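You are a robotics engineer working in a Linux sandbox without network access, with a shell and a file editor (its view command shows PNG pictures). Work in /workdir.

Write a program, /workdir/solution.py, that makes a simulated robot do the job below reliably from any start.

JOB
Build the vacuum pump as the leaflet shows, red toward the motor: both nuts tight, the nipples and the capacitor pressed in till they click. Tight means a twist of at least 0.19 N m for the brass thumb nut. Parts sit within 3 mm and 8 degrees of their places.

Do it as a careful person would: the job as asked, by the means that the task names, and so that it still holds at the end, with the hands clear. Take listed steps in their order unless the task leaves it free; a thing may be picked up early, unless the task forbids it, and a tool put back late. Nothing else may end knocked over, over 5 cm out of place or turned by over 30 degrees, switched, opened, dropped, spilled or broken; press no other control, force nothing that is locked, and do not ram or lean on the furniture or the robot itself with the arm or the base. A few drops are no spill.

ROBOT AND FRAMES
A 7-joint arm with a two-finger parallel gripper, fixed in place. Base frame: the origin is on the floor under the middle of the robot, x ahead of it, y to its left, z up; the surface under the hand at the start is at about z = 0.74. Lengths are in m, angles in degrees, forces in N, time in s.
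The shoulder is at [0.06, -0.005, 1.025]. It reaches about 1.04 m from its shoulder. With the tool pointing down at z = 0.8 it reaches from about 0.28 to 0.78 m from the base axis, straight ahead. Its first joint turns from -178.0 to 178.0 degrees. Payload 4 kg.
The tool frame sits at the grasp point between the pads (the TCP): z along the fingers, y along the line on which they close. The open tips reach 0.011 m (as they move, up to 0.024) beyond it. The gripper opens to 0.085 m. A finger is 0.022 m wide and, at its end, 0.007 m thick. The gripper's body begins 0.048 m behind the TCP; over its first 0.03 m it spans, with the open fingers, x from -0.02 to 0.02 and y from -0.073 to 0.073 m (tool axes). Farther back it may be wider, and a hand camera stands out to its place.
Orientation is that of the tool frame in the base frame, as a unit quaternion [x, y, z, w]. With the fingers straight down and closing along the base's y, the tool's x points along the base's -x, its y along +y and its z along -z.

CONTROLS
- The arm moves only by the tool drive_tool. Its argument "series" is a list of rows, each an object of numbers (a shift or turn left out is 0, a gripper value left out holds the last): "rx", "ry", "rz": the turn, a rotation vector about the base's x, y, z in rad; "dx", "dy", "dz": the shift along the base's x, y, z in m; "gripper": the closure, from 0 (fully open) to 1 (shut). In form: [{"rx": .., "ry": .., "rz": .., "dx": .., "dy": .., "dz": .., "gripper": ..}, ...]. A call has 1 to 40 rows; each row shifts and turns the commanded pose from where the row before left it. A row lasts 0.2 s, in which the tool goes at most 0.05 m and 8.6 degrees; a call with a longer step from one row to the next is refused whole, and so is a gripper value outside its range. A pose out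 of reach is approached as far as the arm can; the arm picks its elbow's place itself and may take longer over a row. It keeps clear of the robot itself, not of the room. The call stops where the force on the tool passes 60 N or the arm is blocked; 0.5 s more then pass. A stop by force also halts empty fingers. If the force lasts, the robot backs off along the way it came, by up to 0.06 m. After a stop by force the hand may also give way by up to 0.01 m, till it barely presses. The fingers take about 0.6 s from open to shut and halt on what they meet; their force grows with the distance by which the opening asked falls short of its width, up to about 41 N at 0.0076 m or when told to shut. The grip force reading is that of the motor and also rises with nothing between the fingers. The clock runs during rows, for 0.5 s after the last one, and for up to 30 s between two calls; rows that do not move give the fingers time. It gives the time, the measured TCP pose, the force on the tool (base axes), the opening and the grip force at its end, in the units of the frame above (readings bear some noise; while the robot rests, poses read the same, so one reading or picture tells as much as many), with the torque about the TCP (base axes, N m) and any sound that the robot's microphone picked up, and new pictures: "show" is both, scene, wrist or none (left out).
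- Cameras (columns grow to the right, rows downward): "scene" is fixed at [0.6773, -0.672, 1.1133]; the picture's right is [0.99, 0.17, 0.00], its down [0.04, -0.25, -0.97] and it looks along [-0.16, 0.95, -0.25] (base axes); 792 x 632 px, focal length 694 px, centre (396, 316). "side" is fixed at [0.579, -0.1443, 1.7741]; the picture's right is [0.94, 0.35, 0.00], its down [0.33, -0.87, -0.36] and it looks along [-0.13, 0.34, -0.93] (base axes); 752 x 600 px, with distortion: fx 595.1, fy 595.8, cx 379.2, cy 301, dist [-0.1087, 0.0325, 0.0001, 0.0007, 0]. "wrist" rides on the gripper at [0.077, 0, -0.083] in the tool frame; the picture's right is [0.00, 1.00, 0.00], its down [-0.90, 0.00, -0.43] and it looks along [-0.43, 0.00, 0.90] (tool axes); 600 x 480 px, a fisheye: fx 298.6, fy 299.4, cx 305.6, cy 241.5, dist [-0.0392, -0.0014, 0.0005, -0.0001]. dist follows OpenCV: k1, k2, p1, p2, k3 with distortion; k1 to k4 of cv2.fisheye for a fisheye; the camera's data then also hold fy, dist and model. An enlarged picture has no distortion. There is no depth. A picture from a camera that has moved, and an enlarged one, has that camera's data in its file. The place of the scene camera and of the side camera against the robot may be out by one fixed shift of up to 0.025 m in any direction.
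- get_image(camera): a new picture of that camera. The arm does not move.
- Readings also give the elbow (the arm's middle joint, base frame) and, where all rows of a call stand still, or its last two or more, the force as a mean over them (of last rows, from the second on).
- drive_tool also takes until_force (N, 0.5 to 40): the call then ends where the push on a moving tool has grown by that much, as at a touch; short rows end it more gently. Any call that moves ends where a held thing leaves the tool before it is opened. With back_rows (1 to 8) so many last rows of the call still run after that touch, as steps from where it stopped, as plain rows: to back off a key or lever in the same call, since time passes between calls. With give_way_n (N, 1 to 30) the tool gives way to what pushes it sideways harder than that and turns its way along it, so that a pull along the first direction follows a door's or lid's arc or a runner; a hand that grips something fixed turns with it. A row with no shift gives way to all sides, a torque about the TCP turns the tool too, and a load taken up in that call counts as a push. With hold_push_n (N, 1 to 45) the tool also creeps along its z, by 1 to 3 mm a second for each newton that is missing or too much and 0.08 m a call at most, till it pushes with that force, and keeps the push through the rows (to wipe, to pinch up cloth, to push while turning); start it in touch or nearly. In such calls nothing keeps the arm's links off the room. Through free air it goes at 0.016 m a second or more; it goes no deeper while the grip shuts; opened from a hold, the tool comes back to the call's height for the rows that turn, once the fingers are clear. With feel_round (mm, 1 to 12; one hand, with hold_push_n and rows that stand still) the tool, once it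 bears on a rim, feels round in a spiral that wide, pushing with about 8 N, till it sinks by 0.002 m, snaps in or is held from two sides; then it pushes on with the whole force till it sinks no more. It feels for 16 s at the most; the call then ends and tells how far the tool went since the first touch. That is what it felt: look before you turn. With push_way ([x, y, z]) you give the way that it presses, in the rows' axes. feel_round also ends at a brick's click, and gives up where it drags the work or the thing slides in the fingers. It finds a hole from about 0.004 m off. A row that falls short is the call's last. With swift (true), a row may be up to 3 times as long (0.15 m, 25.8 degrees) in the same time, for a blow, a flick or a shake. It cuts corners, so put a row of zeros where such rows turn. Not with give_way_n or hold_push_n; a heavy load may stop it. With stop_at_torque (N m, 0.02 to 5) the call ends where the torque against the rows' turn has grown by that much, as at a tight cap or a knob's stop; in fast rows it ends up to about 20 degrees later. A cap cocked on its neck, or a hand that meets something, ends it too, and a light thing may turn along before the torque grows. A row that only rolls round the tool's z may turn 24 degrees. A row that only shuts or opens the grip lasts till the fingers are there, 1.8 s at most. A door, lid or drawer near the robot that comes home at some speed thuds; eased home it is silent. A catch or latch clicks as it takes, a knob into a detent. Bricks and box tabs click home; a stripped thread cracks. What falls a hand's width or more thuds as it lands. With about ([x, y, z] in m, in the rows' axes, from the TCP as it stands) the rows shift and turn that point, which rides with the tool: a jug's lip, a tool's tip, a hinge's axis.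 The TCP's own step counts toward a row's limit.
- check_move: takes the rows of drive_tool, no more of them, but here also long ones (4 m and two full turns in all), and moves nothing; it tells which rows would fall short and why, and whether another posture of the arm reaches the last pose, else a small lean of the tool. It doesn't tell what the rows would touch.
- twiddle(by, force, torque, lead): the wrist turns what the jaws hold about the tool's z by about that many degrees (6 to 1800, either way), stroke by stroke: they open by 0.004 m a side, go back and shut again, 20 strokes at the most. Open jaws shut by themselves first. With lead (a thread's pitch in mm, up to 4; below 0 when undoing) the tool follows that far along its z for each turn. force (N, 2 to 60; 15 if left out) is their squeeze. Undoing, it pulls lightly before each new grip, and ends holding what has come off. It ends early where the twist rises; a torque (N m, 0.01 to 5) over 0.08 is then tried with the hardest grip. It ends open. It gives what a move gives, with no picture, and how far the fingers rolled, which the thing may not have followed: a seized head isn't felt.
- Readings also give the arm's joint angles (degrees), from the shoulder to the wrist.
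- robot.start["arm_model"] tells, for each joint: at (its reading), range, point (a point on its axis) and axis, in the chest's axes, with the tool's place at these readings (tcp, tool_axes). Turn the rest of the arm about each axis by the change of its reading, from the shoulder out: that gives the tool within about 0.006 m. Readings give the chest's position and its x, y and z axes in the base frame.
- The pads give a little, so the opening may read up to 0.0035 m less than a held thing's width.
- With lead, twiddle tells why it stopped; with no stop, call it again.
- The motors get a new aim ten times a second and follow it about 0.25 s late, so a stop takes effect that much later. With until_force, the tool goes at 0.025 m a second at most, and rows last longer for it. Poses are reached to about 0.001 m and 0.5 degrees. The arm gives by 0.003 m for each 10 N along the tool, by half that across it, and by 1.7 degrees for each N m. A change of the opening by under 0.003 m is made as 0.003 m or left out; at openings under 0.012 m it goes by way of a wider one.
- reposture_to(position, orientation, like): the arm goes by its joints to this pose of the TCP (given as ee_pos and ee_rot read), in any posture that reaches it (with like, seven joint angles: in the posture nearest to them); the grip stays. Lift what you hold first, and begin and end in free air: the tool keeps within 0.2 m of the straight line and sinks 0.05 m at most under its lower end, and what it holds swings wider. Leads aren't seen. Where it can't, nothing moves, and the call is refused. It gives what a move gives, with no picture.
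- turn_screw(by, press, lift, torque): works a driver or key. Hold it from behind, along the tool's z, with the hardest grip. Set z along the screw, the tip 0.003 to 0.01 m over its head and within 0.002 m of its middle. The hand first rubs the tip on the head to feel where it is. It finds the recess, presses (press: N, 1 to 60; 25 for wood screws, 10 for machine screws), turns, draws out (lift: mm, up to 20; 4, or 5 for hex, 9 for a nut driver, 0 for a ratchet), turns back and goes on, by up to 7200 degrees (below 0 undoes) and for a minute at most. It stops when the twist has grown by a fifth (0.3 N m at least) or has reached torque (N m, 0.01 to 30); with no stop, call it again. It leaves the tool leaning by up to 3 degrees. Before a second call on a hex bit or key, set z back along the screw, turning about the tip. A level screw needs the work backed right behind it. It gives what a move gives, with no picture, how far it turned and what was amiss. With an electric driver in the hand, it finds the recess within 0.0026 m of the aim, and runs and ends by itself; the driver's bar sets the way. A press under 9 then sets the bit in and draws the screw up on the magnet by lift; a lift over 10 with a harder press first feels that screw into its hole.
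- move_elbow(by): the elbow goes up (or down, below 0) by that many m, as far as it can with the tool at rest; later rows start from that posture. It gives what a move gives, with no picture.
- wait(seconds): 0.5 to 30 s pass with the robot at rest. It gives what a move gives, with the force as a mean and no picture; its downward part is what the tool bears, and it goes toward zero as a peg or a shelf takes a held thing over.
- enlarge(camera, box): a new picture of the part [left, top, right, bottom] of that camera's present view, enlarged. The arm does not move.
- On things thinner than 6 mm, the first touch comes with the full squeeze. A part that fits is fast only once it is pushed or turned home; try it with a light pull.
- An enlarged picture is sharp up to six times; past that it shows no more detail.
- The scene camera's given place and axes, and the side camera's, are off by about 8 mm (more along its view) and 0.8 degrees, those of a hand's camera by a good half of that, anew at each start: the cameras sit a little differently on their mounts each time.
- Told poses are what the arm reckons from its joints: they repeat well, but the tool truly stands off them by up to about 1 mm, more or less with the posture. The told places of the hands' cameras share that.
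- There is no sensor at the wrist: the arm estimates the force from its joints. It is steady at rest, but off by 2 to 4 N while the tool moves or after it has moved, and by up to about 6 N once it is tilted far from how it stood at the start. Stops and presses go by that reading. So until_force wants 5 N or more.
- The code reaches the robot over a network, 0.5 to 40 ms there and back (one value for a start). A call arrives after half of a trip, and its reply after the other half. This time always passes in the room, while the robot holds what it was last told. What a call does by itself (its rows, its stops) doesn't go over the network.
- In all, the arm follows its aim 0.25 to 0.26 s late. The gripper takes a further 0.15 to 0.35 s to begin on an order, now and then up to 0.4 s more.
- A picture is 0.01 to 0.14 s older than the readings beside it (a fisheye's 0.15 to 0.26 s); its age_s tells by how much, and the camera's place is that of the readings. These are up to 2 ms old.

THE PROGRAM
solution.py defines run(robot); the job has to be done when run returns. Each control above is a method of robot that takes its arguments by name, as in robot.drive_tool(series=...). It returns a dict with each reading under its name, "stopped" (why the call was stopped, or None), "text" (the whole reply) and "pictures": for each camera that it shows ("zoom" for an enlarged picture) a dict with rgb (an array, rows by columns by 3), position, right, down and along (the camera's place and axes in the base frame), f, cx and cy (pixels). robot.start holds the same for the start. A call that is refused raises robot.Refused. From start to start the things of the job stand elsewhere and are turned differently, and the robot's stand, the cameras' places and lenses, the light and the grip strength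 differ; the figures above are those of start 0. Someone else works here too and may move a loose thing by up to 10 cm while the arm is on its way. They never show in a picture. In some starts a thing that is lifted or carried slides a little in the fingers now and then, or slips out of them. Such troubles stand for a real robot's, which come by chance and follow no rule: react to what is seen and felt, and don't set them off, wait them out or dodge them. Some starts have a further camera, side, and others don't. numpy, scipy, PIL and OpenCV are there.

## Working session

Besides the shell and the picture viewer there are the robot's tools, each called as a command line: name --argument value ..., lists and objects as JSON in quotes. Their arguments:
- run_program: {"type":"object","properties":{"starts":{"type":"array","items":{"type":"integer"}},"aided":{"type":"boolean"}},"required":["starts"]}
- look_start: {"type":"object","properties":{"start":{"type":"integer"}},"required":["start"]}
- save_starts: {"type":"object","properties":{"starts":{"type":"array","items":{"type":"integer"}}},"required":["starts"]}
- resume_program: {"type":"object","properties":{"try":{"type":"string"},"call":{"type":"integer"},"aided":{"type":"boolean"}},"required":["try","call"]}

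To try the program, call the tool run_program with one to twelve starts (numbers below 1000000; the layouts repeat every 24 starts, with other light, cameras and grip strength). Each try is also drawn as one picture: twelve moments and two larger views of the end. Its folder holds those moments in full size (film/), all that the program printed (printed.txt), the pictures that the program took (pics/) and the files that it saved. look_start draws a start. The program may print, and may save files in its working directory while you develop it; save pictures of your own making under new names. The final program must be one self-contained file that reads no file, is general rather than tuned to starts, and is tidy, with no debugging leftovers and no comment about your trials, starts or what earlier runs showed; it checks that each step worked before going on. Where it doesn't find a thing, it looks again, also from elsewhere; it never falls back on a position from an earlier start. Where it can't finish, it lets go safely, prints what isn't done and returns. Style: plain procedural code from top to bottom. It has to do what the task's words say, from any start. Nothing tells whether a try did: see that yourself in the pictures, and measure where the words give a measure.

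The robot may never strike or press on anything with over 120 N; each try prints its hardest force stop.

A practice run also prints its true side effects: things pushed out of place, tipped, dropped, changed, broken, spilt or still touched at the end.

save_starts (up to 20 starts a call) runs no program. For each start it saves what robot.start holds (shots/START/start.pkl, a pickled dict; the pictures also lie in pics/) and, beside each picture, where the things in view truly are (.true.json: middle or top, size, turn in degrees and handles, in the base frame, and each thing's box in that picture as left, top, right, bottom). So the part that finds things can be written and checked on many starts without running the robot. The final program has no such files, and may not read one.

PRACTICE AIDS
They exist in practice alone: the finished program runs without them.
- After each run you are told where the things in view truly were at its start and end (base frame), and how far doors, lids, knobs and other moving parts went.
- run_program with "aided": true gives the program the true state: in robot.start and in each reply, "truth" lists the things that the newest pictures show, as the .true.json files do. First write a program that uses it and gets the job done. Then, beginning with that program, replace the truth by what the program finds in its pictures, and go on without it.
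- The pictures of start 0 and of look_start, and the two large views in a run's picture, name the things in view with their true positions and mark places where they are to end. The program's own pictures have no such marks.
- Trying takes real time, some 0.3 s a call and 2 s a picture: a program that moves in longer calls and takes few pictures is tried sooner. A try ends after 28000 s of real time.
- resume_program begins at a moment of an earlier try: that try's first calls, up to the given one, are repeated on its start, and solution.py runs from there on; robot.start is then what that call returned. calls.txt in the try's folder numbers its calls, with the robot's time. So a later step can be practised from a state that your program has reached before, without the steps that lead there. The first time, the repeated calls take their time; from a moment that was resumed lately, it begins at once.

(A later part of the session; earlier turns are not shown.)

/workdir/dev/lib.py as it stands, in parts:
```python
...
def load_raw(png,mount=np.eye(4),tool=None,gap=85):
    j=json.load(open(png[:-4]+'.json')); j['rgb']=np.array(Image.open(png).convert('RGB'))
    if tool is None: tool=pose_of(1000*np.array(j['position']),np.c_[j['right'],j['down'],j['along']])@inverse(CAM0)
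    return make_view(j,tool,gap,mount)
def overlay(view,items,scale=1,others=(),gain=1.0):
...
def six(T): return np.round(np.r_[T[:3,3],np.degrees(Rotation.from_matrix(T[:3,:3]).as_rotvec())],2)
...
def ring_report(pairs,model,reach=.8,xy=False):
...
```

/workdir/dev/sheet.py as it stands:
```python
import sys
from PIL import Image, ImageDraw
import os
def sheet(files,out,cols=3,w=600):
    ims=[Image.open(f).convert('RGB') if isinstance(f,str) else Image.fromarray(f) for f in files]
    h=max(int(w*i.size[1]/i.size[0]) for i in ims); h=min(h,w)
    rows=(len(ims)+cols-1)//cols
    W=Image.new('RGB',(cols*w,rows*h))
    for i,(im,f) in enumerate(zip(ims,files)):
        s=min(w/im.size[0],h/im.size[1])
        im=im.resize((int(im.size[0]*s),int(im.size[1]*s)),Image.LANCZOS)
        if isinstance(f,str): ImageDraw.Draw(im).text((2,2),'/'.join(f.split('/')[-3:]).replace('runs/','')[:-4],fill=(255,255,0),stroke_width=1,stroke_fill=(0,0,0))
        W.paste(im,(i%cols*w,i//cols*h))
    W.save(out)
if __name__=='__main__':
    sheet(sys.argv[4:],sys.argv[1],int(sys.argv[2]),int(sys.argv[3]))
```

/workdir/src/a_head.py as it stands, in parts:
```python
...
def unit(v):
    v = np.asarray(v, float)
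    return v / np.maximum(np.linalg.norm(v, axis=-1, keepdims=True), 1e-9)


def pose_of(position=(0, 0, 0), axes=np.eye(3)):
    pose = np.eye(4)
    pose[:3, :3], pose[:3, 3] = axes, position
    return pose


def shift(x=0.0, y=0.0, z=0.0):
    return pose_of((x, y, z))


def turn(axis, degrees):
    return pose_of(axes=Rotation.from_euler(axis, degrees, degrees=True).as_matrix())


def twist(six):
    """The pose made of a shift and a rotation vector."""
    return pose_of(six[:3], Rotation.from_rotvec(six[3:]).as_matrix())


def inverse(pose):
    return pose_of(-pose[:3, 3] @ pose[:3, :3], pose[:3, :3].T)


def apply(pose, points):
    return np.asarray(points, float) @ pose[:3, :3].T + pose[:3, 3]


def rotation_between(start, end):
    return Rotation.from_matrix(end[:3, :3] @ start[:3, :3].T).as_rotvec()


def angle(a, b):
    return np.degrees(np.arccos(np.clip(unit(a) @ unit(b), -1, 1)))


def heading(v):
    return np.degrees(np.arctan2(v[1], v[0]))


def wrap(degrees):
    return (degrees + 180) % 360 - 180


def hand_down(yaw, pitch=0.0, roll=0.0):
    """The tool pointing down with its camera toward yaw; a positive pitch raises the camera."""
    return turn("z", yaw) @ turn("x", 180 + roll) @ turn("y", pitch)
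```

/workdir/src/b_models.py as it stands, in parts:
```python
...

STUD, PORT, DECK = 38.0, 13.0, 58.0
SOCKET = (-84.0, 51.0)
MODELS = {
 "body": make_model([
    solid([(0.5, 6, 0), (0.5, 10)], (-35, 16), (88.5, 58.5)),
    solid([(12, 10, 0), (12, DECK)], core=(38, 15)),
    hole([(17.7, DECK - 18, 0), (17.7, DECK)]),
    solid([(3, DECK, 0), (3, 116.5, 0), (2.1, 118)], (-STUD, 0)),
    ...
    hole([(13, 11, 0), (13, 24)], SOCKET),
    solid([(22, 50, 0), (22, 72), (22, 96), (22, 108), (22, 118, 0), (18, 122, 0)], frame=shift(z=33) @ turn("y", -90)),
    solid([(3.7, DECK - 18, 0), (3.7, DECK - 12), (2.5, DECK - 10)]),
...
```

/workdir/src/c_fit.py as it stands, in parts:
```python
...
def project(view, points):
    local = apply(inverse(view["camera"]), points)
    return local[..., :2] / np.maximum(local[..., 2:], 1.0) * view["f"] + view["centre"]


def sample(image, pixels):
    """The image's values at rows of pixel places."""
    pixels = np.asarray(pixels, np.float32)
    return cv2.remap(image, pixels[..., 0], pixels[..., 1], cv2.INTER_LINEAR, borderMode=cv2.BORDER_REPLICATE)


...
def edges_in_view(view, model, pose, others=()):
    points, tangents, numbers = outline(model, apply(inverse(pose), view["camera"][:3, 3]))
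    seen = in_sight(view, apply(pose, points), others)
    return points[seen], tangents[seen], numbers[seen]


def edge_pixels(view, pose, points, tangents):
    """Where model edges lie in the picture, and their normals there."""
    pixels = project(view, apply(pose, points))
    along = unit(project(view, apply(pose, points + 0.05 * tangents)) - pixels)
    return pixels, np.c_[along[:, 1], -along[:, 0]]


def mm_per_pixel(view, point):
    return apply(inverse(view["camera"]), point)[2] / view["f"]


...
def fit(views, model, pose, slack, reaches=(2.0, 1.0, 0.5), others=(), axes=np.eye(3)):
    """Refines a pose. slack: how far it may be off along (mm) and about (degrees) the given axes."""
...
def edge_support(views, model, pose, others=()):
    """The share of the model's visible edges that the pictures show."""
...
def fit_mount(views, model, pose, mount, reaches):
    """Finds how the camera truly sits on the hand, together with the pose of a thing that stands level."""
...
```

View /tmp/a.png

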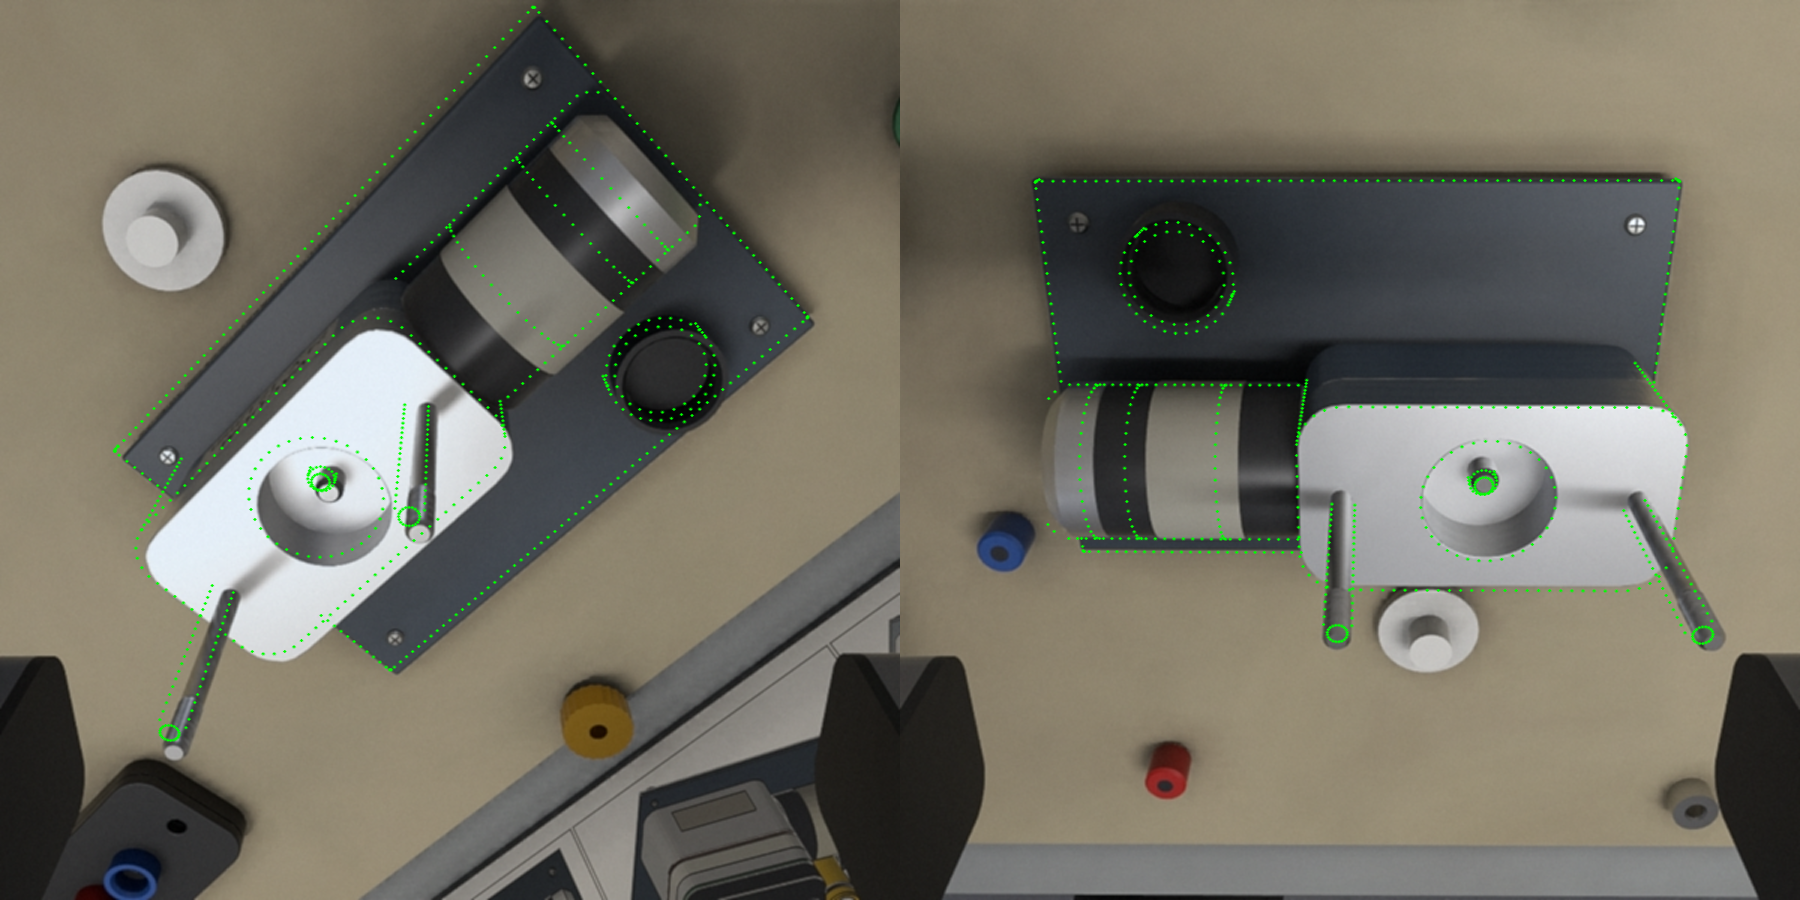

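```bash
cd /workdir && cat runs/005_start4/pics/096_zoom.json; echo; cat >> src/c_fit.py <<'E'
def edge_maps(view, shrink):
    """For each of eight directions, a reduced picture of how near a clear edge of that direction is."""
    if shrink not in view.setdefault("maps", {}):
        tone = cv2.resize(view["tone"], None, fx=1 / shrink, fy=1 / shrink, interpolation=cv2.INTER_AREA)
        gx, gy = cv2.Scharr(tone, -1, 1, 0) / 32, cv2.Scharr(tone, -1, 0, 1) / 32
        xx, yy, xy = (gx * gx).sum(axis=2), (gy * gy).sum(axis=2), (gx * gy).sum(axis=2)
        size, way = np.sqrt(xx + yy), np.arctan2(2 * xy, xx - yy) / 2
        grid = np.dstack(np.meshgrid(np.arange(size.shape[1]), np.arange(size.shape[0])))
        step = np.dstack([np.cos(way), np.sin(way)])
        crest = (size >= sample(size, grid + step)) & (size >= sample(size, grid - step))
        sharp = np.maximum(size - np.minimum(sample(size, grid + 3 * step), sample(size, grid - 3 * step)), 0)
        worth = crest * sharp ** 2 / (sharp ** 2 + (1.5 * view["grain"] + 1.0) ** 2)
        maps = []
        for k in range(8):
            near = (worth * np.cos(way - k * np.pi / 8) ** 6).astype(np.float32)
            wide = cv2.dilate(near, cv2.getStructuringElement(cv2.MORPH_CROSS, (3, 3)))
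            wider = cv2.dilate(wide, np.ones((3, 3), np.uint8))
            maps.append(0.25 * near + 0.45 * wide + 0.3 * wider)
        view["maps"][shrink] = maps
    return view["maps"][shrink]


def on_level(view, pixels, height):
    """Where the rays through these pixels meet a level plane."""
    flat = (np.asarray(pixels, float) - view["centre"]) / view["f"]
    rays = np.concatenate([flat, np.ones_like(flat[..., :1])], axis=-1) @ view["camera"][:3, :3].T
    return view["camera"][:3, 3] + rays * (height - view["camera"][2, 3]) / np.minimum(rays[..., 2:], -1e-3)


def slide(view, model, pose, within, cell, count=1, others=()):
    """Slides the model's outline over the picture; gives the best (score, pose) on the same level."""
    middle = apply(pose, model["middle"])
    scale = mm_per_pixel(view, middle)
    points, tangents, _ = edges_in_view(view, model, pose, others)
    if scale <= 0 or len(points) < 12:
        return []
    shrink = int(np.clip(round(cell / scale), 1, 6))
    maps = edge_maps(view, shrink)
    every = max(1, len(points) // 120)
    pixels, normals = edge_pixels(view, pose, points[::every], tangents[::every])
    rows, columns = maps[0].shape
    reach = min(int(within / scale / shrink) + 1, rows)
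    score = np.zeros((2 * reach + 1, 2 * reach + 1), np.float32)
    directions = np.round(np.arctan2(normals[:, 1], normals[:, 0]) * 8 / np.pi).astype(int) % 8
    for (u, v), k in zip(np.round((pixels + 0.5) / shrink - 0.5).astype(int) - reach, directions):
        part = maps[k][max(v, 0):v + len(score), max(u, 0):u + len(score)]
        score[max(-v, 0):max(-v, 0) + part.shape[0], max(-u, 0):max(-u, 0) + part.shape[1]] += part
    results = []
    for _ in range(count):
        v, u = np.unravel_index(score.argmax(), score.shape)
        target = on_level(view, project(view, middle) + (np.array([u, v]) - reach) * shrink, middle[2])
        results.append((score[v, u] / len(pixels), pose_of(target - middle) @ pose))
        cv2.circle(score, (int(u), int(v)), int(8 / scale / shrink), 0, -1)
    return results


E
cat > /tmp/t1.py <<'E'
exec(open('/workdir/dev/lib.py').read())
from scipy.optimize import least_squares
F=sorted(glob.glob('/workdir/runs/003_start4/pics/*zoom.png'))
V=[load_raw(f) for f in F[:9]]
M=MODELS['body']; P=shift(515,313,750)@turn('z',-45)@shift(35,-16,0)
Ps=[]
for v in V:
    s,q=slide(v,M,P,20,1.2)[0]
    q=fit([v],M,q,(10,10,10,1,1,2),(4,3,2,1.5,1,1)); Ps.append(q)
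    print(round(s,2),six(inverse(P)@q),edge_support([v],M,q))
pts=np.array([[x,y,z] for x in(-100,50) for y in (-40,70) for z in (10,60)])
def res(x):
    m=twist(x[:6]); Q=P@twist(np.r_[x[6:9],0,0,x[9]])
    return np.concatenate([(apply(v['tool']@m@inverse(v['tool'])@q,pts)-apply(Q,pts)).ravel() for v,q in zip(V,Ps)])
x=least_squares(res,np.zeros(10)).x; print(res(x).std())
mount=twist(x[:6]); P=P@twist(np.r_[x[6:9],0,0,x[9]]); print(six(P),six(mount))
V=[load_raw(f,mount) for f in F[:9]]
P,mount=fit_mount(V,M,P,mount,(2,1.5,1,1))
print(six(P),six(mount),np.round([edge_support([v],M,P) for v in V],2))
Ps=[fit([v],M,P,(5,5,5,.05,.05,2),(1,1)) for v in V]
for q in Ps: print(six(inverse(P)@q))
ring_report(list(zip(V,Ps)),M,3,True)
pickle.dump((P,mount),open('/tmp/m4.pkl','wb'))
sheet([overlay(V[i],[(M,P)],1.5) for i in (0,3)],'/tmp/a.png',2,900)
E
python3 /tmp/t1.py
```

```text
{"position": [0.5764, -0.0718, 0.9327], "right": [-0.9315, -0.3636, -0.0031], "down": [-0.3287, 0.8384, 0.4348], "along": [-0.1554, 0.406, -0.9005], "f": 288.5, "cx": 301.5, "cy": 175.4, "age_s": 0.215}
0.68 [ 0.87  4.67  1.25  0.01 -0.18  0.  ] 0.6845004909738206
0.66 [ 1.79 -0.02  0.24 -0.41 -0.4  -0.66] 0.6397202376136623
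0.71 [ 1.26  1.32  3.11 -0.65 -0.46  0.02] 0.5643549275848871
0.62 [ 0.43  1.06  1.99 -0.79 -0.32  0.51] 0.5357690906799079
0.68 [-0.55 -0.24  1.94 -0.88  0.4   0.06] 0.6375761947916029
0.7 [-0.84 -0.06  3.   -0.89  0.28 -0.13] 0.6469932175643438
0.68 [-0.85  0.48  0.2  -0.29  0.58  0.19] 0.6381052411450343
0.66 [ 0.63  0.49  3.35 -1.06 -0.24  0.31] 0.7018812373983611
0.65 [-1.43  0.57  2.55 -0.94  0.26  0.55] 0.6812160033690191
1.0939633523810721
[530.19 278.18 753.95   0.     0.   -43.78] [-0.37 -0.11 -2.39  0.31  0.4  -1.11]
[530.39 277.96 752.39  -0.42   0.06 -42.46] [-2.71 -1.5  -1.37  0.09  0.98 -2.55] [0.16 0.43 0.25 0.43 0.56 0.51 0.52 0.37 0.53]
[ 0.34  0.01 -0.44  0.    0.03 -0.57]
[ 1.12 -0.77 -1.81 -0.04  0.07 -0.62]
[ 1.3   0.24 -1.63  0.01 -0.    0.41]
[-0.09  0.92 -0.03  0.03 -0.    0.21]
[-0.19 -0.02  0.58  0.02 -0.02 -0.  ]
[-0.34 -0.03  0.93 -0.05 -0.07 -0.08]
[-0.04 -0.09 -1.06 -0.08 -0.02  0.09]
[ 0.8   0.25 -0.86 -0.13 -0.01  0.39]
[-1.05  0.07 -0.02  0.04  0.02  0.12]
     1 n=1538 r 0.50->0.67 z 10.00->9.44 [ 0.07 -0.25] support 0.66
    50 n=  24 r 0.50->0.81 z 6.00->6.00 [-0.58 -0.77] support 0.59
   101 n= 822 r 12.00->11.84 z 58.00->58.25 [-0.1   0.07] support 0.77
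   150 n= 220 r 12.00->11.97 z 10.00->10.00 [-0.23  0.03] support 0.54
   201 n= 322 r 17.70->17.83 z 58.00->57.91 [-0.18  0.02] support 0.77
   302 n= 180 r 2.10->1.57 z 118.00->119.32 [0.58 0.81] support 0.14
   350 n= 360 r 3.00->2.47 z 58.00->58.00 [-0.84 -0.05] support 0.49
   402 n= 180 r 2.10->2.31 z 118.00->117.89 [0.36 0.3 ] support 0.24
   450 n= 360 r 3.00->2.64 z 58.00->58.00 [ 0.63 -0.12] support 0.67
   501 n= 288 r 15.50->15.13 z 24.00->24.91 [-0.04  0.45] support 0.56
   550 n=  90 r 15.50->14.76 z 10.00->10.00 [-0.51  0.47] support 0.51
   601 n= 216 r 13.00->13.37 z 24.00->23.33 [0.28 0.72] support 0.54
   701 n= 194 r 22.00->22.41 z 72.00->72.06 [0.61 0.21] support 0.09
   702 n= 196 r 22.00->21.92 z 96.00->95.86 [-0.77  0.25] support 0.08
   703 n= 196 r 22.00->21.58 z 108.00->105.44 [-1.24  0.31] support 0.13
   750 n= 130 r 22.00->22.02 z 50.00->50.00 [-0.67  0.25] support 0.54
   751 n= 162 r 22.00->22.35 z 72.00->72.00 [0.48 0.26] support 0.75
   752 n=  90 r 22.00->22.18 z 96.00->96.00 [-0.81  0.23] support 0.63
   753 n=  72 r 22.00->22.14 z 108.00->108.00 [0.02 0.3 ] support 0.50
   754 n=  36 r 22.00->20.52 z 118.00->116.52 [-0.81  0.12] support 0.41
   801 n= 180 r 3.70->3.84 z 46.00->47.53 [-0.13  0.15] support 0.72
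   802 n= 180 r 2.50->2.72 z 48.00->50.20 [-0.28  0.23] support 0.67
   850 n=  54 r 3.70->3.70 z 40.00->40.00 [-0.03  0.16] support 0.63
```

View /tmp/a.png

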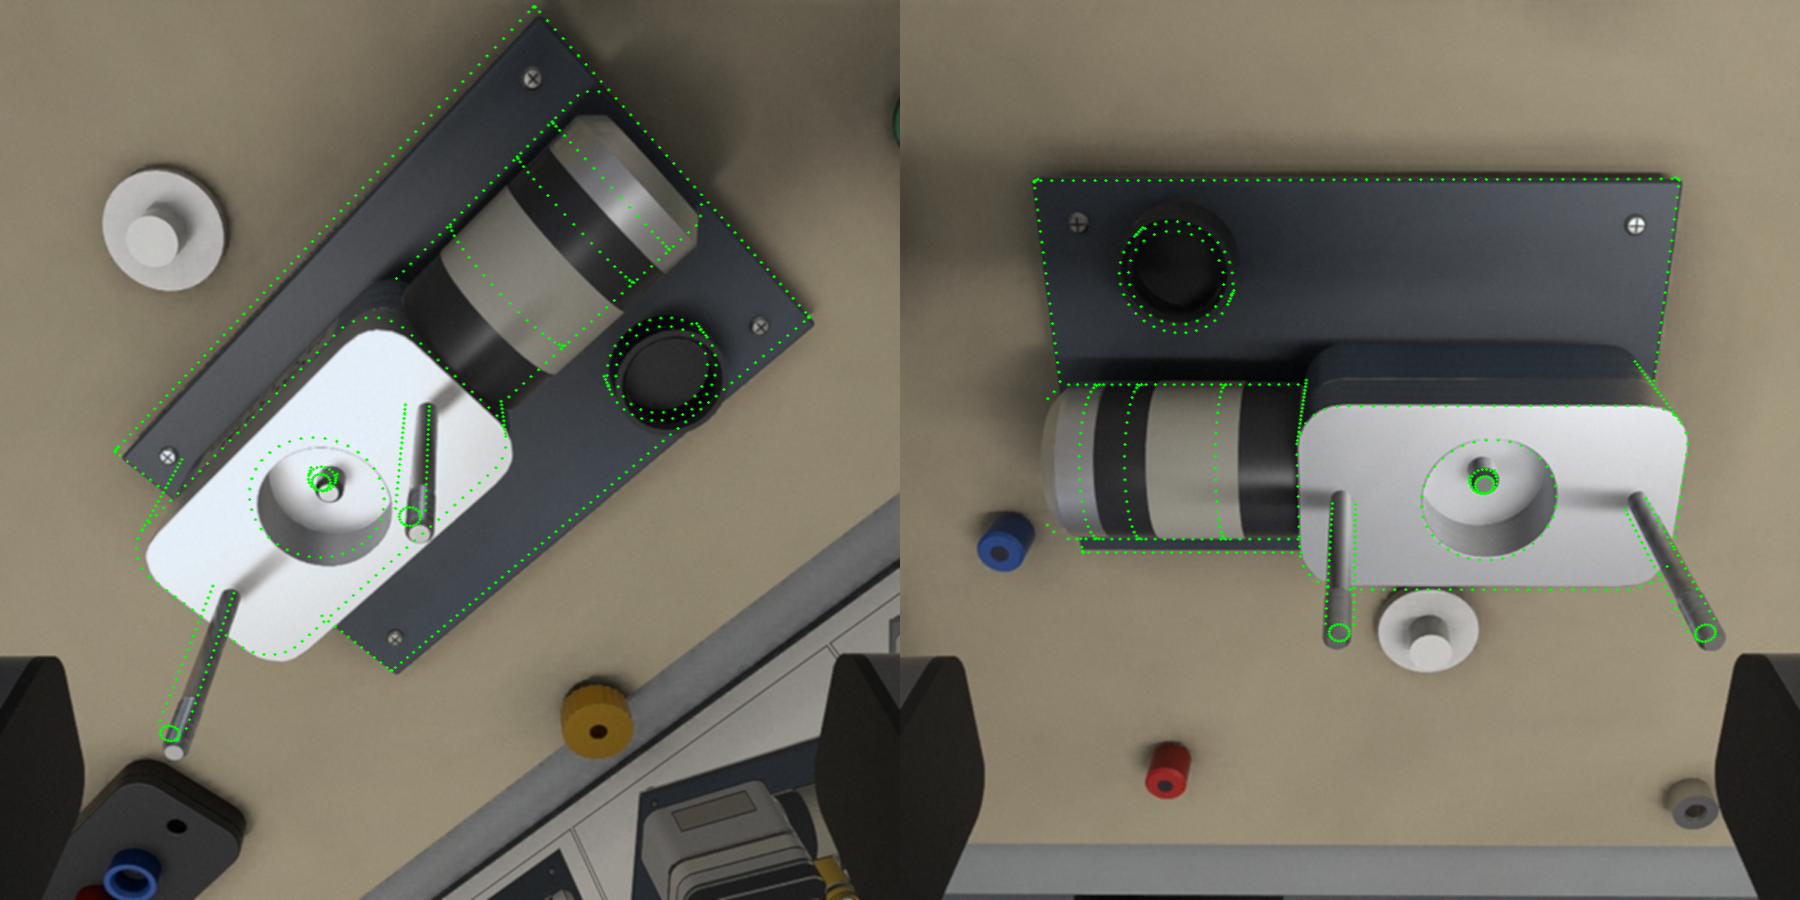

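```bash
cd /workdir && cat > src/d_arm.py <<'E'
# ---------------------------------------------------------------- the arm

def forward(job, joints):
    """The tool's pose at these joint angles, and how it changes with each of them."""
    model, chain = job["arm"], job["chest"]
    points, axes = [], []
    for point, axis, change in zip(model["point"], model["axis"], np.radians(joints - model["at"])):
        points.append(apply(chain, point))
        axes.append(chain[:3, :3] @ axis)
        spin = cv2.Rodrigues(axis * change)[0]
        chain = chain @ pose_of(point - spin @ point, spin)
    tool = chain @ model["tool"]
    return tool, np.r_[np.cross(axes, tool[:3, 3] - points).T, 300 * np.array(axes).T]


def posture(job, tool):
    """Joint angles, with the elbow up, that reach this pose with room to spare; or None."""
    way = tool[:3, 3] - WRIST * tool[:3, 2] - job["shoulder"]
    span = np.linalg.norm(way)
    if not 255 < span < 729:
        return None
    bend = np.degrees(np.arccos((span ** 2 - UPPER_ARM ** 2 - FOREARM ** 2) / (2 * UPPER_ARM * FOREARM)))
    lift = angle(way, UP) - np.degrees(np.arcsin(FOREARM * np.sin(np.radians(bend)) / span))
    hand = inverse(turn("z", heading(way)) @ turn("y", lift + bend)) @ tool
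    if hand[2, 2] > 0.98:
        return None
    first, second, third = Rotation.from_matrix(hand[:3, :3]).as_euler("ZYZ", degrees=True)
    joints = np.array([heading(way), lift, 0, bend, -first, second, wrap(180 - third)])
    free = [0, 1, 3, 4, 5, 6]
    for _ in range(6):
        now, rates = forward(job, joints)
        error = np.r_[tool[:3, 3] - now[:3, 3], 300 * rotation_between(now, tool)]
        if np.linalg.norm(error) < 0.5:
            low, high = job["arm"]["range"].T
            return joints if ((joints > low + 5) & (joints < high - 5)).all() else None
        joints[free] += np.degrees(np.linalg.lstsq(rates[:, free], error, rcond=None)[0])
    return None


def call(job, control, **arguments):
    """Calls one of the robot's controls and keeps its readings."""
    reply = getattr(job["robot"], control)(**arguments)
    keep_readings(job, reply)
    return reply


def keep_readings(job, reply):
    job["tool"] = pose_of(1000 * np.array(reply["ee_pos"]), Rotation.from_quat(reply["ee_rot"]).as_matrix())
    job["gap"] = 1000 * reply["finger_gap"]
    job["force"] = np.array(reply["ft_force"])
    job["joints"] = np.array(reply["joint angles"])


def rows_between(start, end, step):
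    way, spin = end[:3, 3] - start[:3, 3], rotation_between(start, end)
    count = int(max(1, np.ceil(np.linalg.norm(way) / step), np.ceil(np.linalg.norm(spin) / 0.14)))
    return [dict(zip(("dx", "dy", "dz", "rx", "ry", "rz"), map(float, np.r_[way / 1000, spin] / count)))] * count


def move(job, *path, step=40.0, **options):
    """Drives the tool in straight lines through the poses; step is the longest shift of a row."""
    rows = [row for start, end in zip((job["aim"],) + path, path) for row in rows_between(start, end, step)]
    for first in range(0, len(rows), 40):
        reply = call(job, "drive_tool", series=rows[first:first + 40], **options)
        if reply["stopped"]:
            break
    job["aim"], job["still"] = job["tool"] if reply["stopped"] else path[-1], False
    return reply


def open_to(job, gap):
    return call(job, "drive_tool", series=[{"gripper": float(np.clip(1 - gap / 85, 0, 1))}])


def look(job, point, half):
    """An enlarged picture of the hand camera that shows half mm all round a point."""
    if not job["still"]:
        call(job, "wait", seconds=0.5)
        job["still"] = True
    lens = job["lens"]
    local = apply(inverse(job["tool"] @ job["mount"] @ job["camera"]), point)
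    corners = local + half * np.array([[1, 0, 0], [-1, 0, 0], [0, 1, 0], [0, -1, 0]])
    pixels = fisheye_pixels(lens, corners)
    size = np.array(lens["rgb"].shape[1::-1])
    side = np.clip(np.ptp(pixels, axis=0).max() / 2, 50, size[1] / 2)
    middle = np.clip((pixels.min(axis=0) + pixels.max(axis=0)) / 2, side, size - side)
    reply = job["robot"].enlarge(camera="wrist", box=[int(v) for v in np.r_[middle - side, middle + side]])
    return make_view(reply["pictures"]["zoom"], job["tool"], job["gap"], job["mount"])


def fisheye_pixels(lens, local):
    theta = np.arctan2(np.linalg.norm(local[:, :2], axis=1), local[:, 2])
    bent = theta * (1 + sum(k * theta ** (2 * n + 2) for n, k in enumerate(lens["dist"][:4])))
    return unit(local[:, :2]) * bent[:, None] * [lens["f"], lens["fy"]] + [lens["cx"], lens["cy"]]


def start_job(robot):
    """All that the program knows, in one dict."""
    start, lens = robot.start, robot.start["pictures"]["wrist"]
    told = start["arm_model"]
    arm = {"point": 1000 * np.array(told["point"]), "axis": unit(told["axis"]), "at": np.array(told["at"]),
           "range": np.array(told["range"]), "tool": pose_of(1000 * np.array(told["tcp"]), np.array(told["tool_axes"]).T)}
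    chest = pose_of(1000 * np.array(start["chest position"]), np.array(start["chest axes"]).T)
    job = {"robot": robot, "arm": arm, "chest": chest, "shoulder": apply(chest, arm["point"][1]), "lens": lens,
           "mount": np.eye(4), "still": True}
    keep_readings(job, start)
    job["aim"] = job["tool"]
    job["camera"] = inverse(job["tool"]) @ make_view(lens, job["tool"], job["gap"], job["mount"])["told"]
    return job


E
sed -i 's/^STUD, PORT, DECK.*/&\nUPPER_ARM, FOREARM, WRIST = 420.8, 314.3, 309.5/' src/b_models.py
cat > dev/log.py <<'E'

# ======== dev logging
import pickle,time,os
_mv=make_view; _N=[0]
def make_view(picture,tool,gap,mount):
    v=_mv(picture,tool,gap,mount)
    _N[0]+=1; v['id']=_N[0]
    os.makedirs('v',exist_ok=True)
    p={k:x for k,x in picture.items() if k!='rgb'}; p['png']=cv2.imencode('.png',np.asarray(picture['rgb']),[cv2.IMWRITE_PNG_COMPRESSION,1])[1]
    pickle.dump((p,tool,gap,mount),open('v/%03d.pkl'%_N[0],'wb'))
    return v
def six(T): return np.round(np.r_[T[:3,3],np.degrees(Rotation.from_matrix(T[:3,:3]).as_rotvec())],2)
np.set_printoptions(suppress=True,linewidth=200)
E
cat >> dev/lib.py <<'E'
def load(run,i,mount=None):
    d=glob.glob('/workdir/runs/%03d_*'%run)[0] if isinstance(run,int) else run
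    p,tool,gap,m=pickle.load(open(d+'/v/%03d.pkl'%i,'rb')); p['rgb']=cv2.imdecode(p['png'],1)
    return make_view(p,tool,gap,m if mount is None else mount)
E
cat src/*.py dev/log.py - > solution.py <<'E'
def run(robot):
    job=start_job(robot); T=robot.start['truth']
    print(job['camera'])
    def at(c,yaw,pitch,dist,half):
        R=hand_down(yaw,pitch); t=pose_of(np.array(c)-apply(R@job['camera'],(0,0,dist)))@R
        q=posture(job,t)
        if q is None: print('unreach',c,yaw); return
        t0=time.time()
        try:
            r=call(job,'reposture_to',position=list(t[:3,3]/1000),orientation=list(Rotation.from_matrix(t[:3,:3]).as_quat()),like=list(q))
        except robot.Refused as e:
            print('refused',e); return
        job['aim']=t; job['still']=False
        e0=six(inverse(t)@job['tool'])
        v=look(job,c,half)
        print(v['id'],r['clock'],round(time.time()-t0,1),e0,six(inverse(t)@job['tool']),np.round(job['joints']-q,1),r['stopped'])
    pb=np.array([t for t in T if t['name']=='pump body'][0]['centre'])*1000
    for yaw,pitch,d in [(180,0,260),(135,0,260),(45,0,260),(-45,0,260),(-110,0,260),(-45,25,260),(45,25,260),(135,25,300),(45,-10,330),(135,-20,300)]:
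        at(pb,yaw,pitch,d,110)
    P=shift(*pb[:2],750)@turn('z',-45)@shift(35,-16,0)
    for yaw,pitch,d in [(135,0,220),(45,0,220),(45,25,220),(-45,0,220),(-45,-20,240)]:
        at(apply(P,(0,0,75)),yaw,pitch,d,60); look(job,apply(P,(-84,51,20)),25)
    for t in T:
        if t['name'] in('pump body','blue valve'): continue
        c=np.array(t['centre'])*1000; print(t['name'])
        az=heading(c-job['shoulder'])
        move(job,pose_of((0,0,max(0,960-job['aim'][2,3])))@job['aim'])
        move(job,pose_of((*((c[:2]*.85)-job['aim'][:2,3]),0))@job['aim'])
        for dy,pitch in ((-100,0),(0,25),(100,0)):
            at(c,az+dy,pitch,250 if t['name']=='piston' else 200,60 if t['size'][0]>.05 else 30)
E
```

```text
(no output)
```

run_program --starts '[4]' --aided true

```text
start 4: the program ran to its end; ended at 454 s after 186 calls; force stops 0; side effects: none; picture: runs/006_start4/film.png
truly, at the start (base frame, m): piston middle [0.467, 0.23, 0.759], turned 139.0 degrees; diaphragm middle [0.221, 0.546, 0.757], turned 132.0 degrees; chamber plate middle [0.296, 0.395, 0.756], turned -41.0 degrees; valve plate middle [0.167, 0.461, 0.755], turned 140.0 degrees; red valve middle [0.359, 0.252, 0.757], turned 123.0 degrees; blue valve middle [0.395, 0.353, 0.757], turned 20.0 degrees; pump gasket middle [0.42, 0.479, 0.759], turned -45.0 degrees; pump head middle [0.715, 0.183, 0.76], turned 138.0 degrees; steel collar middle [0.484, 0.102, 0.754], turned -3.0 degrees; steel collar middle [0.668, -0.008, 0.754], turned 140.0 degrees; brass thumb nut middle [0.641, 0.362, 0.757], turned -178.0 degrees; brass thumb nut middle [0.6, 0.023, 0.757], turned -175.0 degrees; red hose nipple middle [0.752, 0.081, 0.758], turned -40.0 degrees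; blue hose nipple middle [0.636, -0.041, 0.758], turned 121.0 degrees; motor capacitor middle [0.627, 0.077, 0.762], turned 62.0 degrees; pump body middle [0.515, 0.313, 0.809], turned -45.0 degrees
truly, at the end (base frame, m): piston middle [0.467, 0.23, 0.759], turned 139.0 degrees; diaphragm middle [0.221, 0.546, 0.757], turned 132.0 degrees; chamber plate middle [0.296, 0.395, 0.756], turned -41.0 degrees; valve plate middle [0.167, 0.461, 0.755], turned 140.0 degrees; red valve middle [0.359, 0.252, 0.757], turned 123.0 degrees; blue valve middle [0.395, 0.353, 0.757], turned 20.0 degrees; pump gasket middle [0.42, 0.479, 0.759], turned -45.0 degrees; pump head middle [0.715, 0.183, 0.76], turned 138.0 degrees; steel collar middle [0.484, 0.102, 0.754], turned -3.0 degrees; steel collar middle [0.668, -0.008, 0.754], turned 140.0 degrees; brass thumb nut middle [0.641, 0.362, 0.757], turned -178.0 degrees; brass thumb nut middle [0.6, 0.023, 0.757], turned -175.0 degrees; red hose nipple middle [0.752, 0.081, 0.758], turned -40.0 degrees; blue hose nipple middle [0.636, -0.041, 0.758], turned 121.0 degrees; motor capacitor middle [0.627, 0.077, 0.762], turned 62.0 degrees; pump body middle [0.515, 0.313, 0.809], turned -45.0 degrees
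118
40 282.2 6.1 [ 0.15 -0.17 -0.24  0.   -0.    0.07] [ 0.24 -0.13 -0.24  0.   -0.    0.07] [-0.3 -0.  -0.5  0.   0.3 -0.1 -0.3] None
steel collar
41 297.3 6.7 [ 0.05  0.    0.06 -0.01 -0.16 -0.24] [ 0.15 -0.01 -0.14 -0.01 -0.16 -0.24] [ 0.7 -0.   1.7 -0.  -1.5  0.1  1.2] None
42 304.1 4.1 [ 0.31 -0.45 -0.46  0.11  0.07 -0.12] [ 0.14 -0.55 -0.1   0.11 -0.04 -0.12] [-0.9  0.  -1.3 -0.2  2.2  0.1 -1.8] None
43 311.0 3.8 [-0.05  0.41 -0.34 -0.01  0.16 -0.03] [-0.13  0.29  0.06 -0.01  0.16 -0.03] [-1.4  0.2 -2.9 -0.2  2.3  0.1 -1.5] None
brass thumb nut
44 324.6 5.3 [ 0.05  0.46  0.26  0.03 -0.16 -0.21] [ 0.05  0.46  0.06 -0.03 -0.25 -0.31] [ 0.3 -0.1  1.6  0.1 -1.6 -0.1  1. ] None
45 331.4 4.0 [ 0.02  0.11 -0.37  0.23 -0.16  0.08] [ 0.08 -0.06 -0.24  0.2  -0.05  0.08] [-0.1  0.1  0.  -0.2 -0.6  0.2  0.6] None
46 338.2 4.2 [-0.18  0.1   0.36  0.2   0.16 -0.08] [-0.04  0.24 -0.14  0.09  0.21 -0.08] [-0.4  0.3 -1.3 -0.7  1.   0.6 -0.2] None
brass thumb nut
47 355.3 6.8 [-0.12  0.51 -0.34 -0.1  -0.24 -0.31] [-0.03  0.49 -0.44 -0.1  -0.24 -0.31] [ 0.9 -0.1  1.8  0.  -1.7  0.2  1.6] None
unreach [600.  23. 757.] 2.8821201313318574
48 366.9 6.2 [ 0.6  -0.01 -0.14 -0.23 -0.11 -0.03] [ 0.69  0.02 -0.14 -0.07 -0.09 -0.03] [-1.1 -0.  -2.   0.1  1.7 -0.2 -1.4] None
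red hose nipple
49 380.5 6.1 [-0.11 -0.48 -0.34  0.08  0.08 -0.21] [-0.11 -0.38 -0.24  0.08  0.08 -0.21] [ 0.8  0.   2.9 -0.1 -2.5  0.2  0.9] None
50 387.3 4.1 [-0.3   0.04 -0.19  0.02  0.24  0.23] [-0.53  0.13  0.03  0.02  0.24  0.23] [-0.8 -0.  -1.3  0.3  2.  -0.3 -1.9] None
51 394.1 4.0 [ 0.17 -0.1  -0.64  0.07  0.09  0.21] [ 0.2  -0.2  -0.34  0.07  0.09  0.21] [-0.2  0.2 -0.6 -0.4  0.5  0.4 -0.4] None
blue hose nipple
52 410.4 6.8 [-0.38  0.02 -0.04  0.02  0.16  0.02] [-0.28  0.   -0.04  0.02  0.16  0.02] [ 1.1 -0.   2.   0.  -1.6  0.1  1.1] None
53 417.2 4.2 [ 0.74 -0.11 -0.7  -0.22 -0.15 -0.11] [ 0.6  -0.21 -0.43 -0.24 -0.15  0.  ] [ 0.1  0.  -0.1 -0.2  1.3  0.4 -1.3] None
54 423.9 3.8 [-0.34  0.3  -0.14 -0.16 -0.01  0.14] [-0.13  0.23 -0.04 -0.25  0.07  0.14] [ 0.6 -0.1  1.3  0.2 -1.2 -0.3  0.7] None
motor capacitor
55 439.0 6.6 [ 0.13  0.42 -0.64 -0.   -0.16 -0.03] [ 0.23  0.31 -0.34 -0.   -0.16 -0.03] [ 0.7 -0.1  1.6  0.  -1.5  0.1  1.2] None
56 445.8 4.0 [ 0.02  0.24 -0.15  0.15  0.13  0.11] [-0.06  0.24  0.03  0.12  0.13  0.22] [-1.4  0.  -1.7 -0.   3.3 -0.1 -3.2] None
57 452.5 3.9 [ 0.31  0.04 -0.14 -0.07 -0.09 -0.12] [ 0.31  0.04 -0.14 -0.07 -0.09 -0.12] [-0.1 -0.1 -0.4  0.1  0.4 -0.2 -0.2] None
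```

```bash
cd /workdir && head -32 runs/006_start4/printed.txt | cut -c1-170; df -h /workdir | tail -1; free -g | head -2
```

```text
[[ -0.0018  -0.9028  -0.4303  76.    ]
 [  1.      -0.0025   0.0007   0.7   ]
 [ -0.0018  -0.4303   0.9028 -82.8   ]
 [  0.       0.       0.       1.    ]]
2 1.5 1.8 [-0.58  0.28  0.03  0.    0.11  0.11] [ 0.42  0.28  0.03  0.    0.   -0.  ] [-0.1 -0.  -0.2  0.1  0.1 -0.  -0.2] None
3 5.7 2.5 [-0.17  0.39  0.53  0.32 -0.13  0.03] [-0.38  0.32  0.23  0.32 -0.13  0.03] [-0.1  0.3 -0.2 -0.4  0.3  0.5 -0.1] None
4 11.9 3.1 [-0.1  -0.39 -0.17  0.36  0.03 -0.18] [-0.1  -0.39 -0.37  0.36  0.03 -0.28] [-0.   0.   0.1 -0.1 -0.3  0.2  0.5] None
5 17.9 3.3 [ 0.33  0.03 -0.17  0.27 -0.24 -0.23] [ 0.4   0.1  -0.17  0.27 -0.24 -0.23] [ 0.9 -0.2  2.   0.2 -1.5 -0.3  1.3] None
6 23.1 3.3 [-0.09  0.09  0.03 -0.13  0.19 -0.05] [ 0.06 -0.07  0.33 -0.13  0.19 -0.05] [ 1.3  0.2  2.1 -0.2 -1.1  0.3  0.9] None
7 26.7 2.4 [ 0.31  0.25 -0.13 -0.13  0.05  0.01] [ 0.35  0.1  -0.22 -0.15  0.04  0.12] [ 0.   0.   0.1 -0.2 -0.1  0.2  0.1] None
8 34.9 4.7 [ 0.18  0.1  -0.19  0.21  0.1   0.11] [0.16 0.17 0.03 0.21 0.1  0.11] [-2.5  0.2 -3.1 -0.   1.6 -0.2 -1.4] None
9 41.4 3.6 [-0.57  0.2   0.13  0.02  0.11  0.05] [-0.45  0.2   0.19  0.05 -0.02  0.2 ] [-1.   0.2 -2.4 -0.2  1.5 -0.3 -1. ] None
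unreach [515. 313. 809.] 45
10 45.5 2.8 [ 0.14  0.49 -0.22 -0.11  0.1   0.18] [ 0.18  0.42  0.09 -0.07  0.22  0.13] [-0.5 -0.  -0.8  0.   0.3 -0.  -0.5] None
11 48.8 2.1 [ 0.28  0.38 -0.08  0.11 -0.04 -0.23] [-0.14  0.1  -0.18  0.06 -0.15 -0.23] [-1.7  0.2 -3.1 -0.3  2.2  0.2 -1.4] None
13 55.1 3.8 [ 0.09 -0.42  0.02  0.11  0.04 -0.18] [ 0.02 -0.35 -0.18  0.11  0.04 -0.18] [-0.4  0.1 -0.8 -0.1  0.4  0.2 -0.2] None
15 59.2 2.8 [ 0.08  0.01 -0.46  0.05  0.28 -0.07] [ 0.14 -0.06 -0.1  -0.01  0.13 -0.09] [-1.1  0.  -1.4  0.   0.9 -0.3 -0.7] None
17 66.5 4.1 [-0.21  0.13 -0.18 -0.04 -0.11  0.03] [-0.21  0.13 -0.28 -0.04 -0.11 -0.08] [ 0.5 -0.1  1.   0.1 -0.7  0.   0.6] None
19 69.2 1.8 [-0.04  0.78 -0.12 -0.09 -0.04 -0.08] [-0.37  0.64 -0.21 -0.05  0.06 -0.09] [-0.  -0.  -0.3 -0.   0.2 -0.1  0. ] None
piston
21 75.4 2.5 [ 0.06  0.    0.2  -0.32 -0.06  0.01] [-0.11  0.16  0.1  -0.23 -0.12 -0.08] [ 0.7  0.1  1.1 -0.3 -0.7  0.3  0.7] None
22 82.1 4.1 [ 0.35 -0.43 -0.66  0.09 -0.09  0.11] [ 0.23 -0.43 -0.38 -0.04 -0.11  0.19] [-2.   0.1 -2.5 -0.3  3.1  0.3 -3.3] None
23 88.7 4.4 [ 0.07 -0.05  0.2  -0.21  0.1   0.18] [ 0.07 -0.05  0.2  -0.21  0.1   0.18] [ 0.7 -0.1  1.1  0.2 -0.8 -0.3  0.6] None
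diaphragm
24 101.3 5.3 [-0.03  0.19  0.26 -0.05 -0.22 -0.08] [-0.08  0.1  -0.24 -0.05 -0.22 -0.08] [ 0.3  0.   0.8 -0.1 -0.9  0.1  0.8] None
25 108.1 3.6 [-0.13 -0.06 -0.44  0.09 -0.02  0.13] [-0.21 -0.06 -0.26  0.08 -0.04  0.2 ] [-1.1  0.  -1.4 -0.   2.6  0.1 -2.5] None
26 114.8 3.9 [ 0.16  0.48  0.36  0.01  0.23 -0.12] [-0.05  0.4   0.16  0.01  0.23 -0.  ] [-0.6  0.1 -0.9 -0.1  0.5  0.  -0.3] None
chamber plate
27 131.8 6.8 [-0.17  0.46  0.36 -0.08 -0.22 -0.22] [-0.17  0.46  0.46 -0.08 -0.22 -0.22] [ 0.8 -0.   1.3  0.  -1.2 -0.   1.3] None
unreach [296. 395. 756.] 59.79179986680574
28 143.4 5.9 [-0.47 -0.03 -0.04 -0.02 -0.11 -0.06] [-0.38 -0.06 -0.04 -0.02 -0.11 -0.06] [-2.1  0.2 -3.1 -0.1  2.5  0.1 -2.2] None
valve plate
/dev/vda        252G  1.6G   80G   2% /
               total        used        free      shared  buff/cache   available
Mem:               3           0           3           0           0           3
```

```bash
cd /workdir && python3 - <<'E'
s=open('src/b_models.py').read()
s=s.replace("STUD, PORT, DECK = 38.0","STUD, PORT, DECK = 39.0").replace("(22, 72), (22, 96), (22, 108), (22, 118, 0), (18, 122, 0)","(22, 67), (22, 92), (22, 105), (22, 115, 0), (18, 120, 0)")
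open('src/b_models.py','w').write(s)
E
cat > /tmp/t1.py <<'E'
exec(open('/workdir/dev/lib.py').read())
from scipy.optimize import least_squares
ids=list(range(2,11))
V=[load(6,i) for i in ids]
M=MODELS['body']; P=shift(515,313,750)@turn('z',-45)@shift(35,-16,0)
Ps=[]
for v in V:
    s,q=slide(v,M,P,20,1.2)[0]
    q=fit([v],M,q,(10,10,10,1,1,2),(4,3,2,1.5,1,1)); Ps.append(q)
    print(round(s,2),six(inverse(P)@q),edge_support([v],M,q))
pts=np.array([[x,y,z] for x in(-100,50) for y in (-40,70) for z in (10,60)])
def res(x):
    m=twist(x[:6]); Q=P@twist(np.r_[x[6:9],0,0,x[9]])
    return np.concatenate([(apply(v['tool']@m@inverse(v['tool'])@q,pts)-apply(Q,pts)).ravel() for v,q in zip(V,Ps)])
x=least_squares(res,np.zeros(10)).x; print(res(x).std())
mount=twist(x[:6]); P=P@twist(np.r_[x[6:9],0,0,x[9]]); print(six(P),six(mount))
V=[load(6,i,mount) for i in ids+[11,13,15,17,19]]
P,mount=fit_mount(V,M,P,mount,(2,1.5,1,1))
print(six(P),six(mount),np.round([edge_support([v],M,P) for v in V],2))
Ps=[fit([v],M,P,(5,5,5,.05,.05,2),(1,1)) for v in V]
for q in Ps: print(six(inverse(P)@q))
ring_report(list(zip(V,Ps)),M,2,True)
pickle.dump((P,mount),open('/tmp/m4.pkl','wb'))
sheet([overlay(load(6,i,mount),[(M,P)],1.5) for i in (2,13,19,14)],'/tmp/a.png',2,900)
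E
python3 /tmp/t1.py
```

```text
0.73 [ 1.    2.61  0.39 -0.14  0.26  0.14] 0.6656460451849541
0.73 [ 1.85  1.89 -0.11 -0.06  0.48  0.14] 0.6621558434526275
0.71 [ 1.15  0.87  0.85  0.31 -0.08  0.89] 0.6014138160741274
0.78 [-0.68  0.58  1.8  -0.62  0.36  0.19] 0.7070436864437024
0.71 [-0.51  2.27  1.27  0.06 -0.11  0.03] 0.6592737976919898
0.79 [-1.7   0.86  0.05 -0.14 -0.13  0.2 ] 0.6727298772972049
0.82 [ 0.42 -1.26  2.19 -0.59  0.05  0.09] 0.7048993873998431
0.78 [ 2.32  1.49  2.24 -0.98 -0.02  0.11] 0.645324231258663
0.7 [-0.39  1.12  1.4  -0.86  0.96 -0.15] 0.6236686401887536
0.7405080313388472
[529.64 277.59 748.78   0.     0.   -45.05] [ 1.56 -0.51  2.67 -0.08 -0.15  0.24]
[529.2  277.89 748.31  -0.12   0.36 -45.11] [-0.18 -0.29  2.15 -0.03  0.46  0.28] [0.65 0.61 0.58 0.67 0.65 0.64 0.66 0.66 0.55 0.67 0.44 0.63 0.55 0.47]
[ 0.33 -0.06 -0.4  -0.02  0.   -0.07]
[ 0.55  0.03 -0.8   0.01 -0.01 -0.1 ]
[ 0.43 -0.26 -0.43 -0.02 -0.02  0.22]
[ 0.07 -0.16  0.08 -0.03  0.01  0.08]
[-0.03 -0.21  0.5  -0.04 -0.03  0.07]
[ 0.12 -0.12  0.16  0.    0.02  0.11]
[-0.19  0.    0.77  0.01  0.04  0.12]
[ 0.15  0.15 -0.63  0.   -0.06  0.1 ]
[ 0.85 -0.1  -1.35  0.01 -0.   -0.18]
[-0.19  0.02  0.11 -0.01  0.01 -0.22]
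[-0.21 -0.18 -0.83 -0.   -0.01 -0.16]
[-0.04  0.03  0.11  0.09  0.02  0.04]
[ 0.03  0.04  0.37 -0.   -0.01  0.03]
[ 0.11  0.27  0.42 -0.02  0.    0.05]
     1 n=2045 r 0.50->0.83 z 10.00->10.09 [ 0.26 -0.39] support 0.79
    50 n=  24 r 0.50->0.70 z 6.00->6.00 [ 0.2  -0.34] support 0.61
   101 n=1281 r 12.00->12.07 z 58.00->57.79 [-0.1   0.07] support 0.88
   150 n= 320 r 12.00->12.16 z 10.00->10.00 [-0.06  0.07] support 0.61
   201 n= 495 r 17.70->17.85 z 58.00->57.53 [ 0.01 -0.01] support 0.79
   302 n= 270 r 2.10->2.52 z 118.00->119.33 [-0.09  0.05] support 0.29
   350 n= 560 r 3.00->2.79 z 58.00->58.00 [-0.21 -0.09] support 0.64
   402 n= 268 r 2.10->2.62 z 118.00->118.90 [ 0.07 -0.2 ] support 0.29
   450 n= 560 r 3.00->2.69 z 58.00->58.00 [-0.02 -0.15] support 0.70
   501 n= 364 r 15.50->15.16 z 24.00->24.89 [-0.27  0.65] support 0.63
   550 n= 115 r 15.50->14.92 z 10.00->10.00 [-0.11  0.59] support 0.53
   601 n= 272 r 13.00->13.42 z 24.00->23.11 [-0.07  0.77] support 0.59
   701 n= 270 r 22.00->22.11 z 67.00->66.24 [1.01 0.23] support 0.82
   702 n= 238 r 22.00->22.03 z 92.00->90.80 [0.7  0.31] support 0.73
   703 n= 221 r 22.00->21.72 z 105.00->104.45 [0.82 0.33] support 0.80
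   750 n= 128 r 22.00->22.01 z 50.00->50.00 [-0.51  0.19] support 0.55
   751 n= 200 r 22.00->22.40 z 67.00->67.00 [0.79 0.31] support 0.85
   752 n= 110 r 22.00->22.09 z 92.00->92.00 [-0.64  0.18] support 0.67
   753 n=  84 r 22.00->22.09 z 105.00->105.00 [0.5  0.25] support 0.70
   754 n=  36 r 22.00->21.66 z 115.00->114.73 [0.34 0.29] support 0.71
   801 n= 261 r 3.70->3.87 z 46.00->47.01 [-0.06  0.09] support 0.80
   802 n= 266 r 2.50->2.57 z 48.00->48.64 [-0.11  0.04] support 0.72
   850 n=  73 r 3.70->3.77 z 40.00->40.00 [0.01 0.08] support 0.77
```

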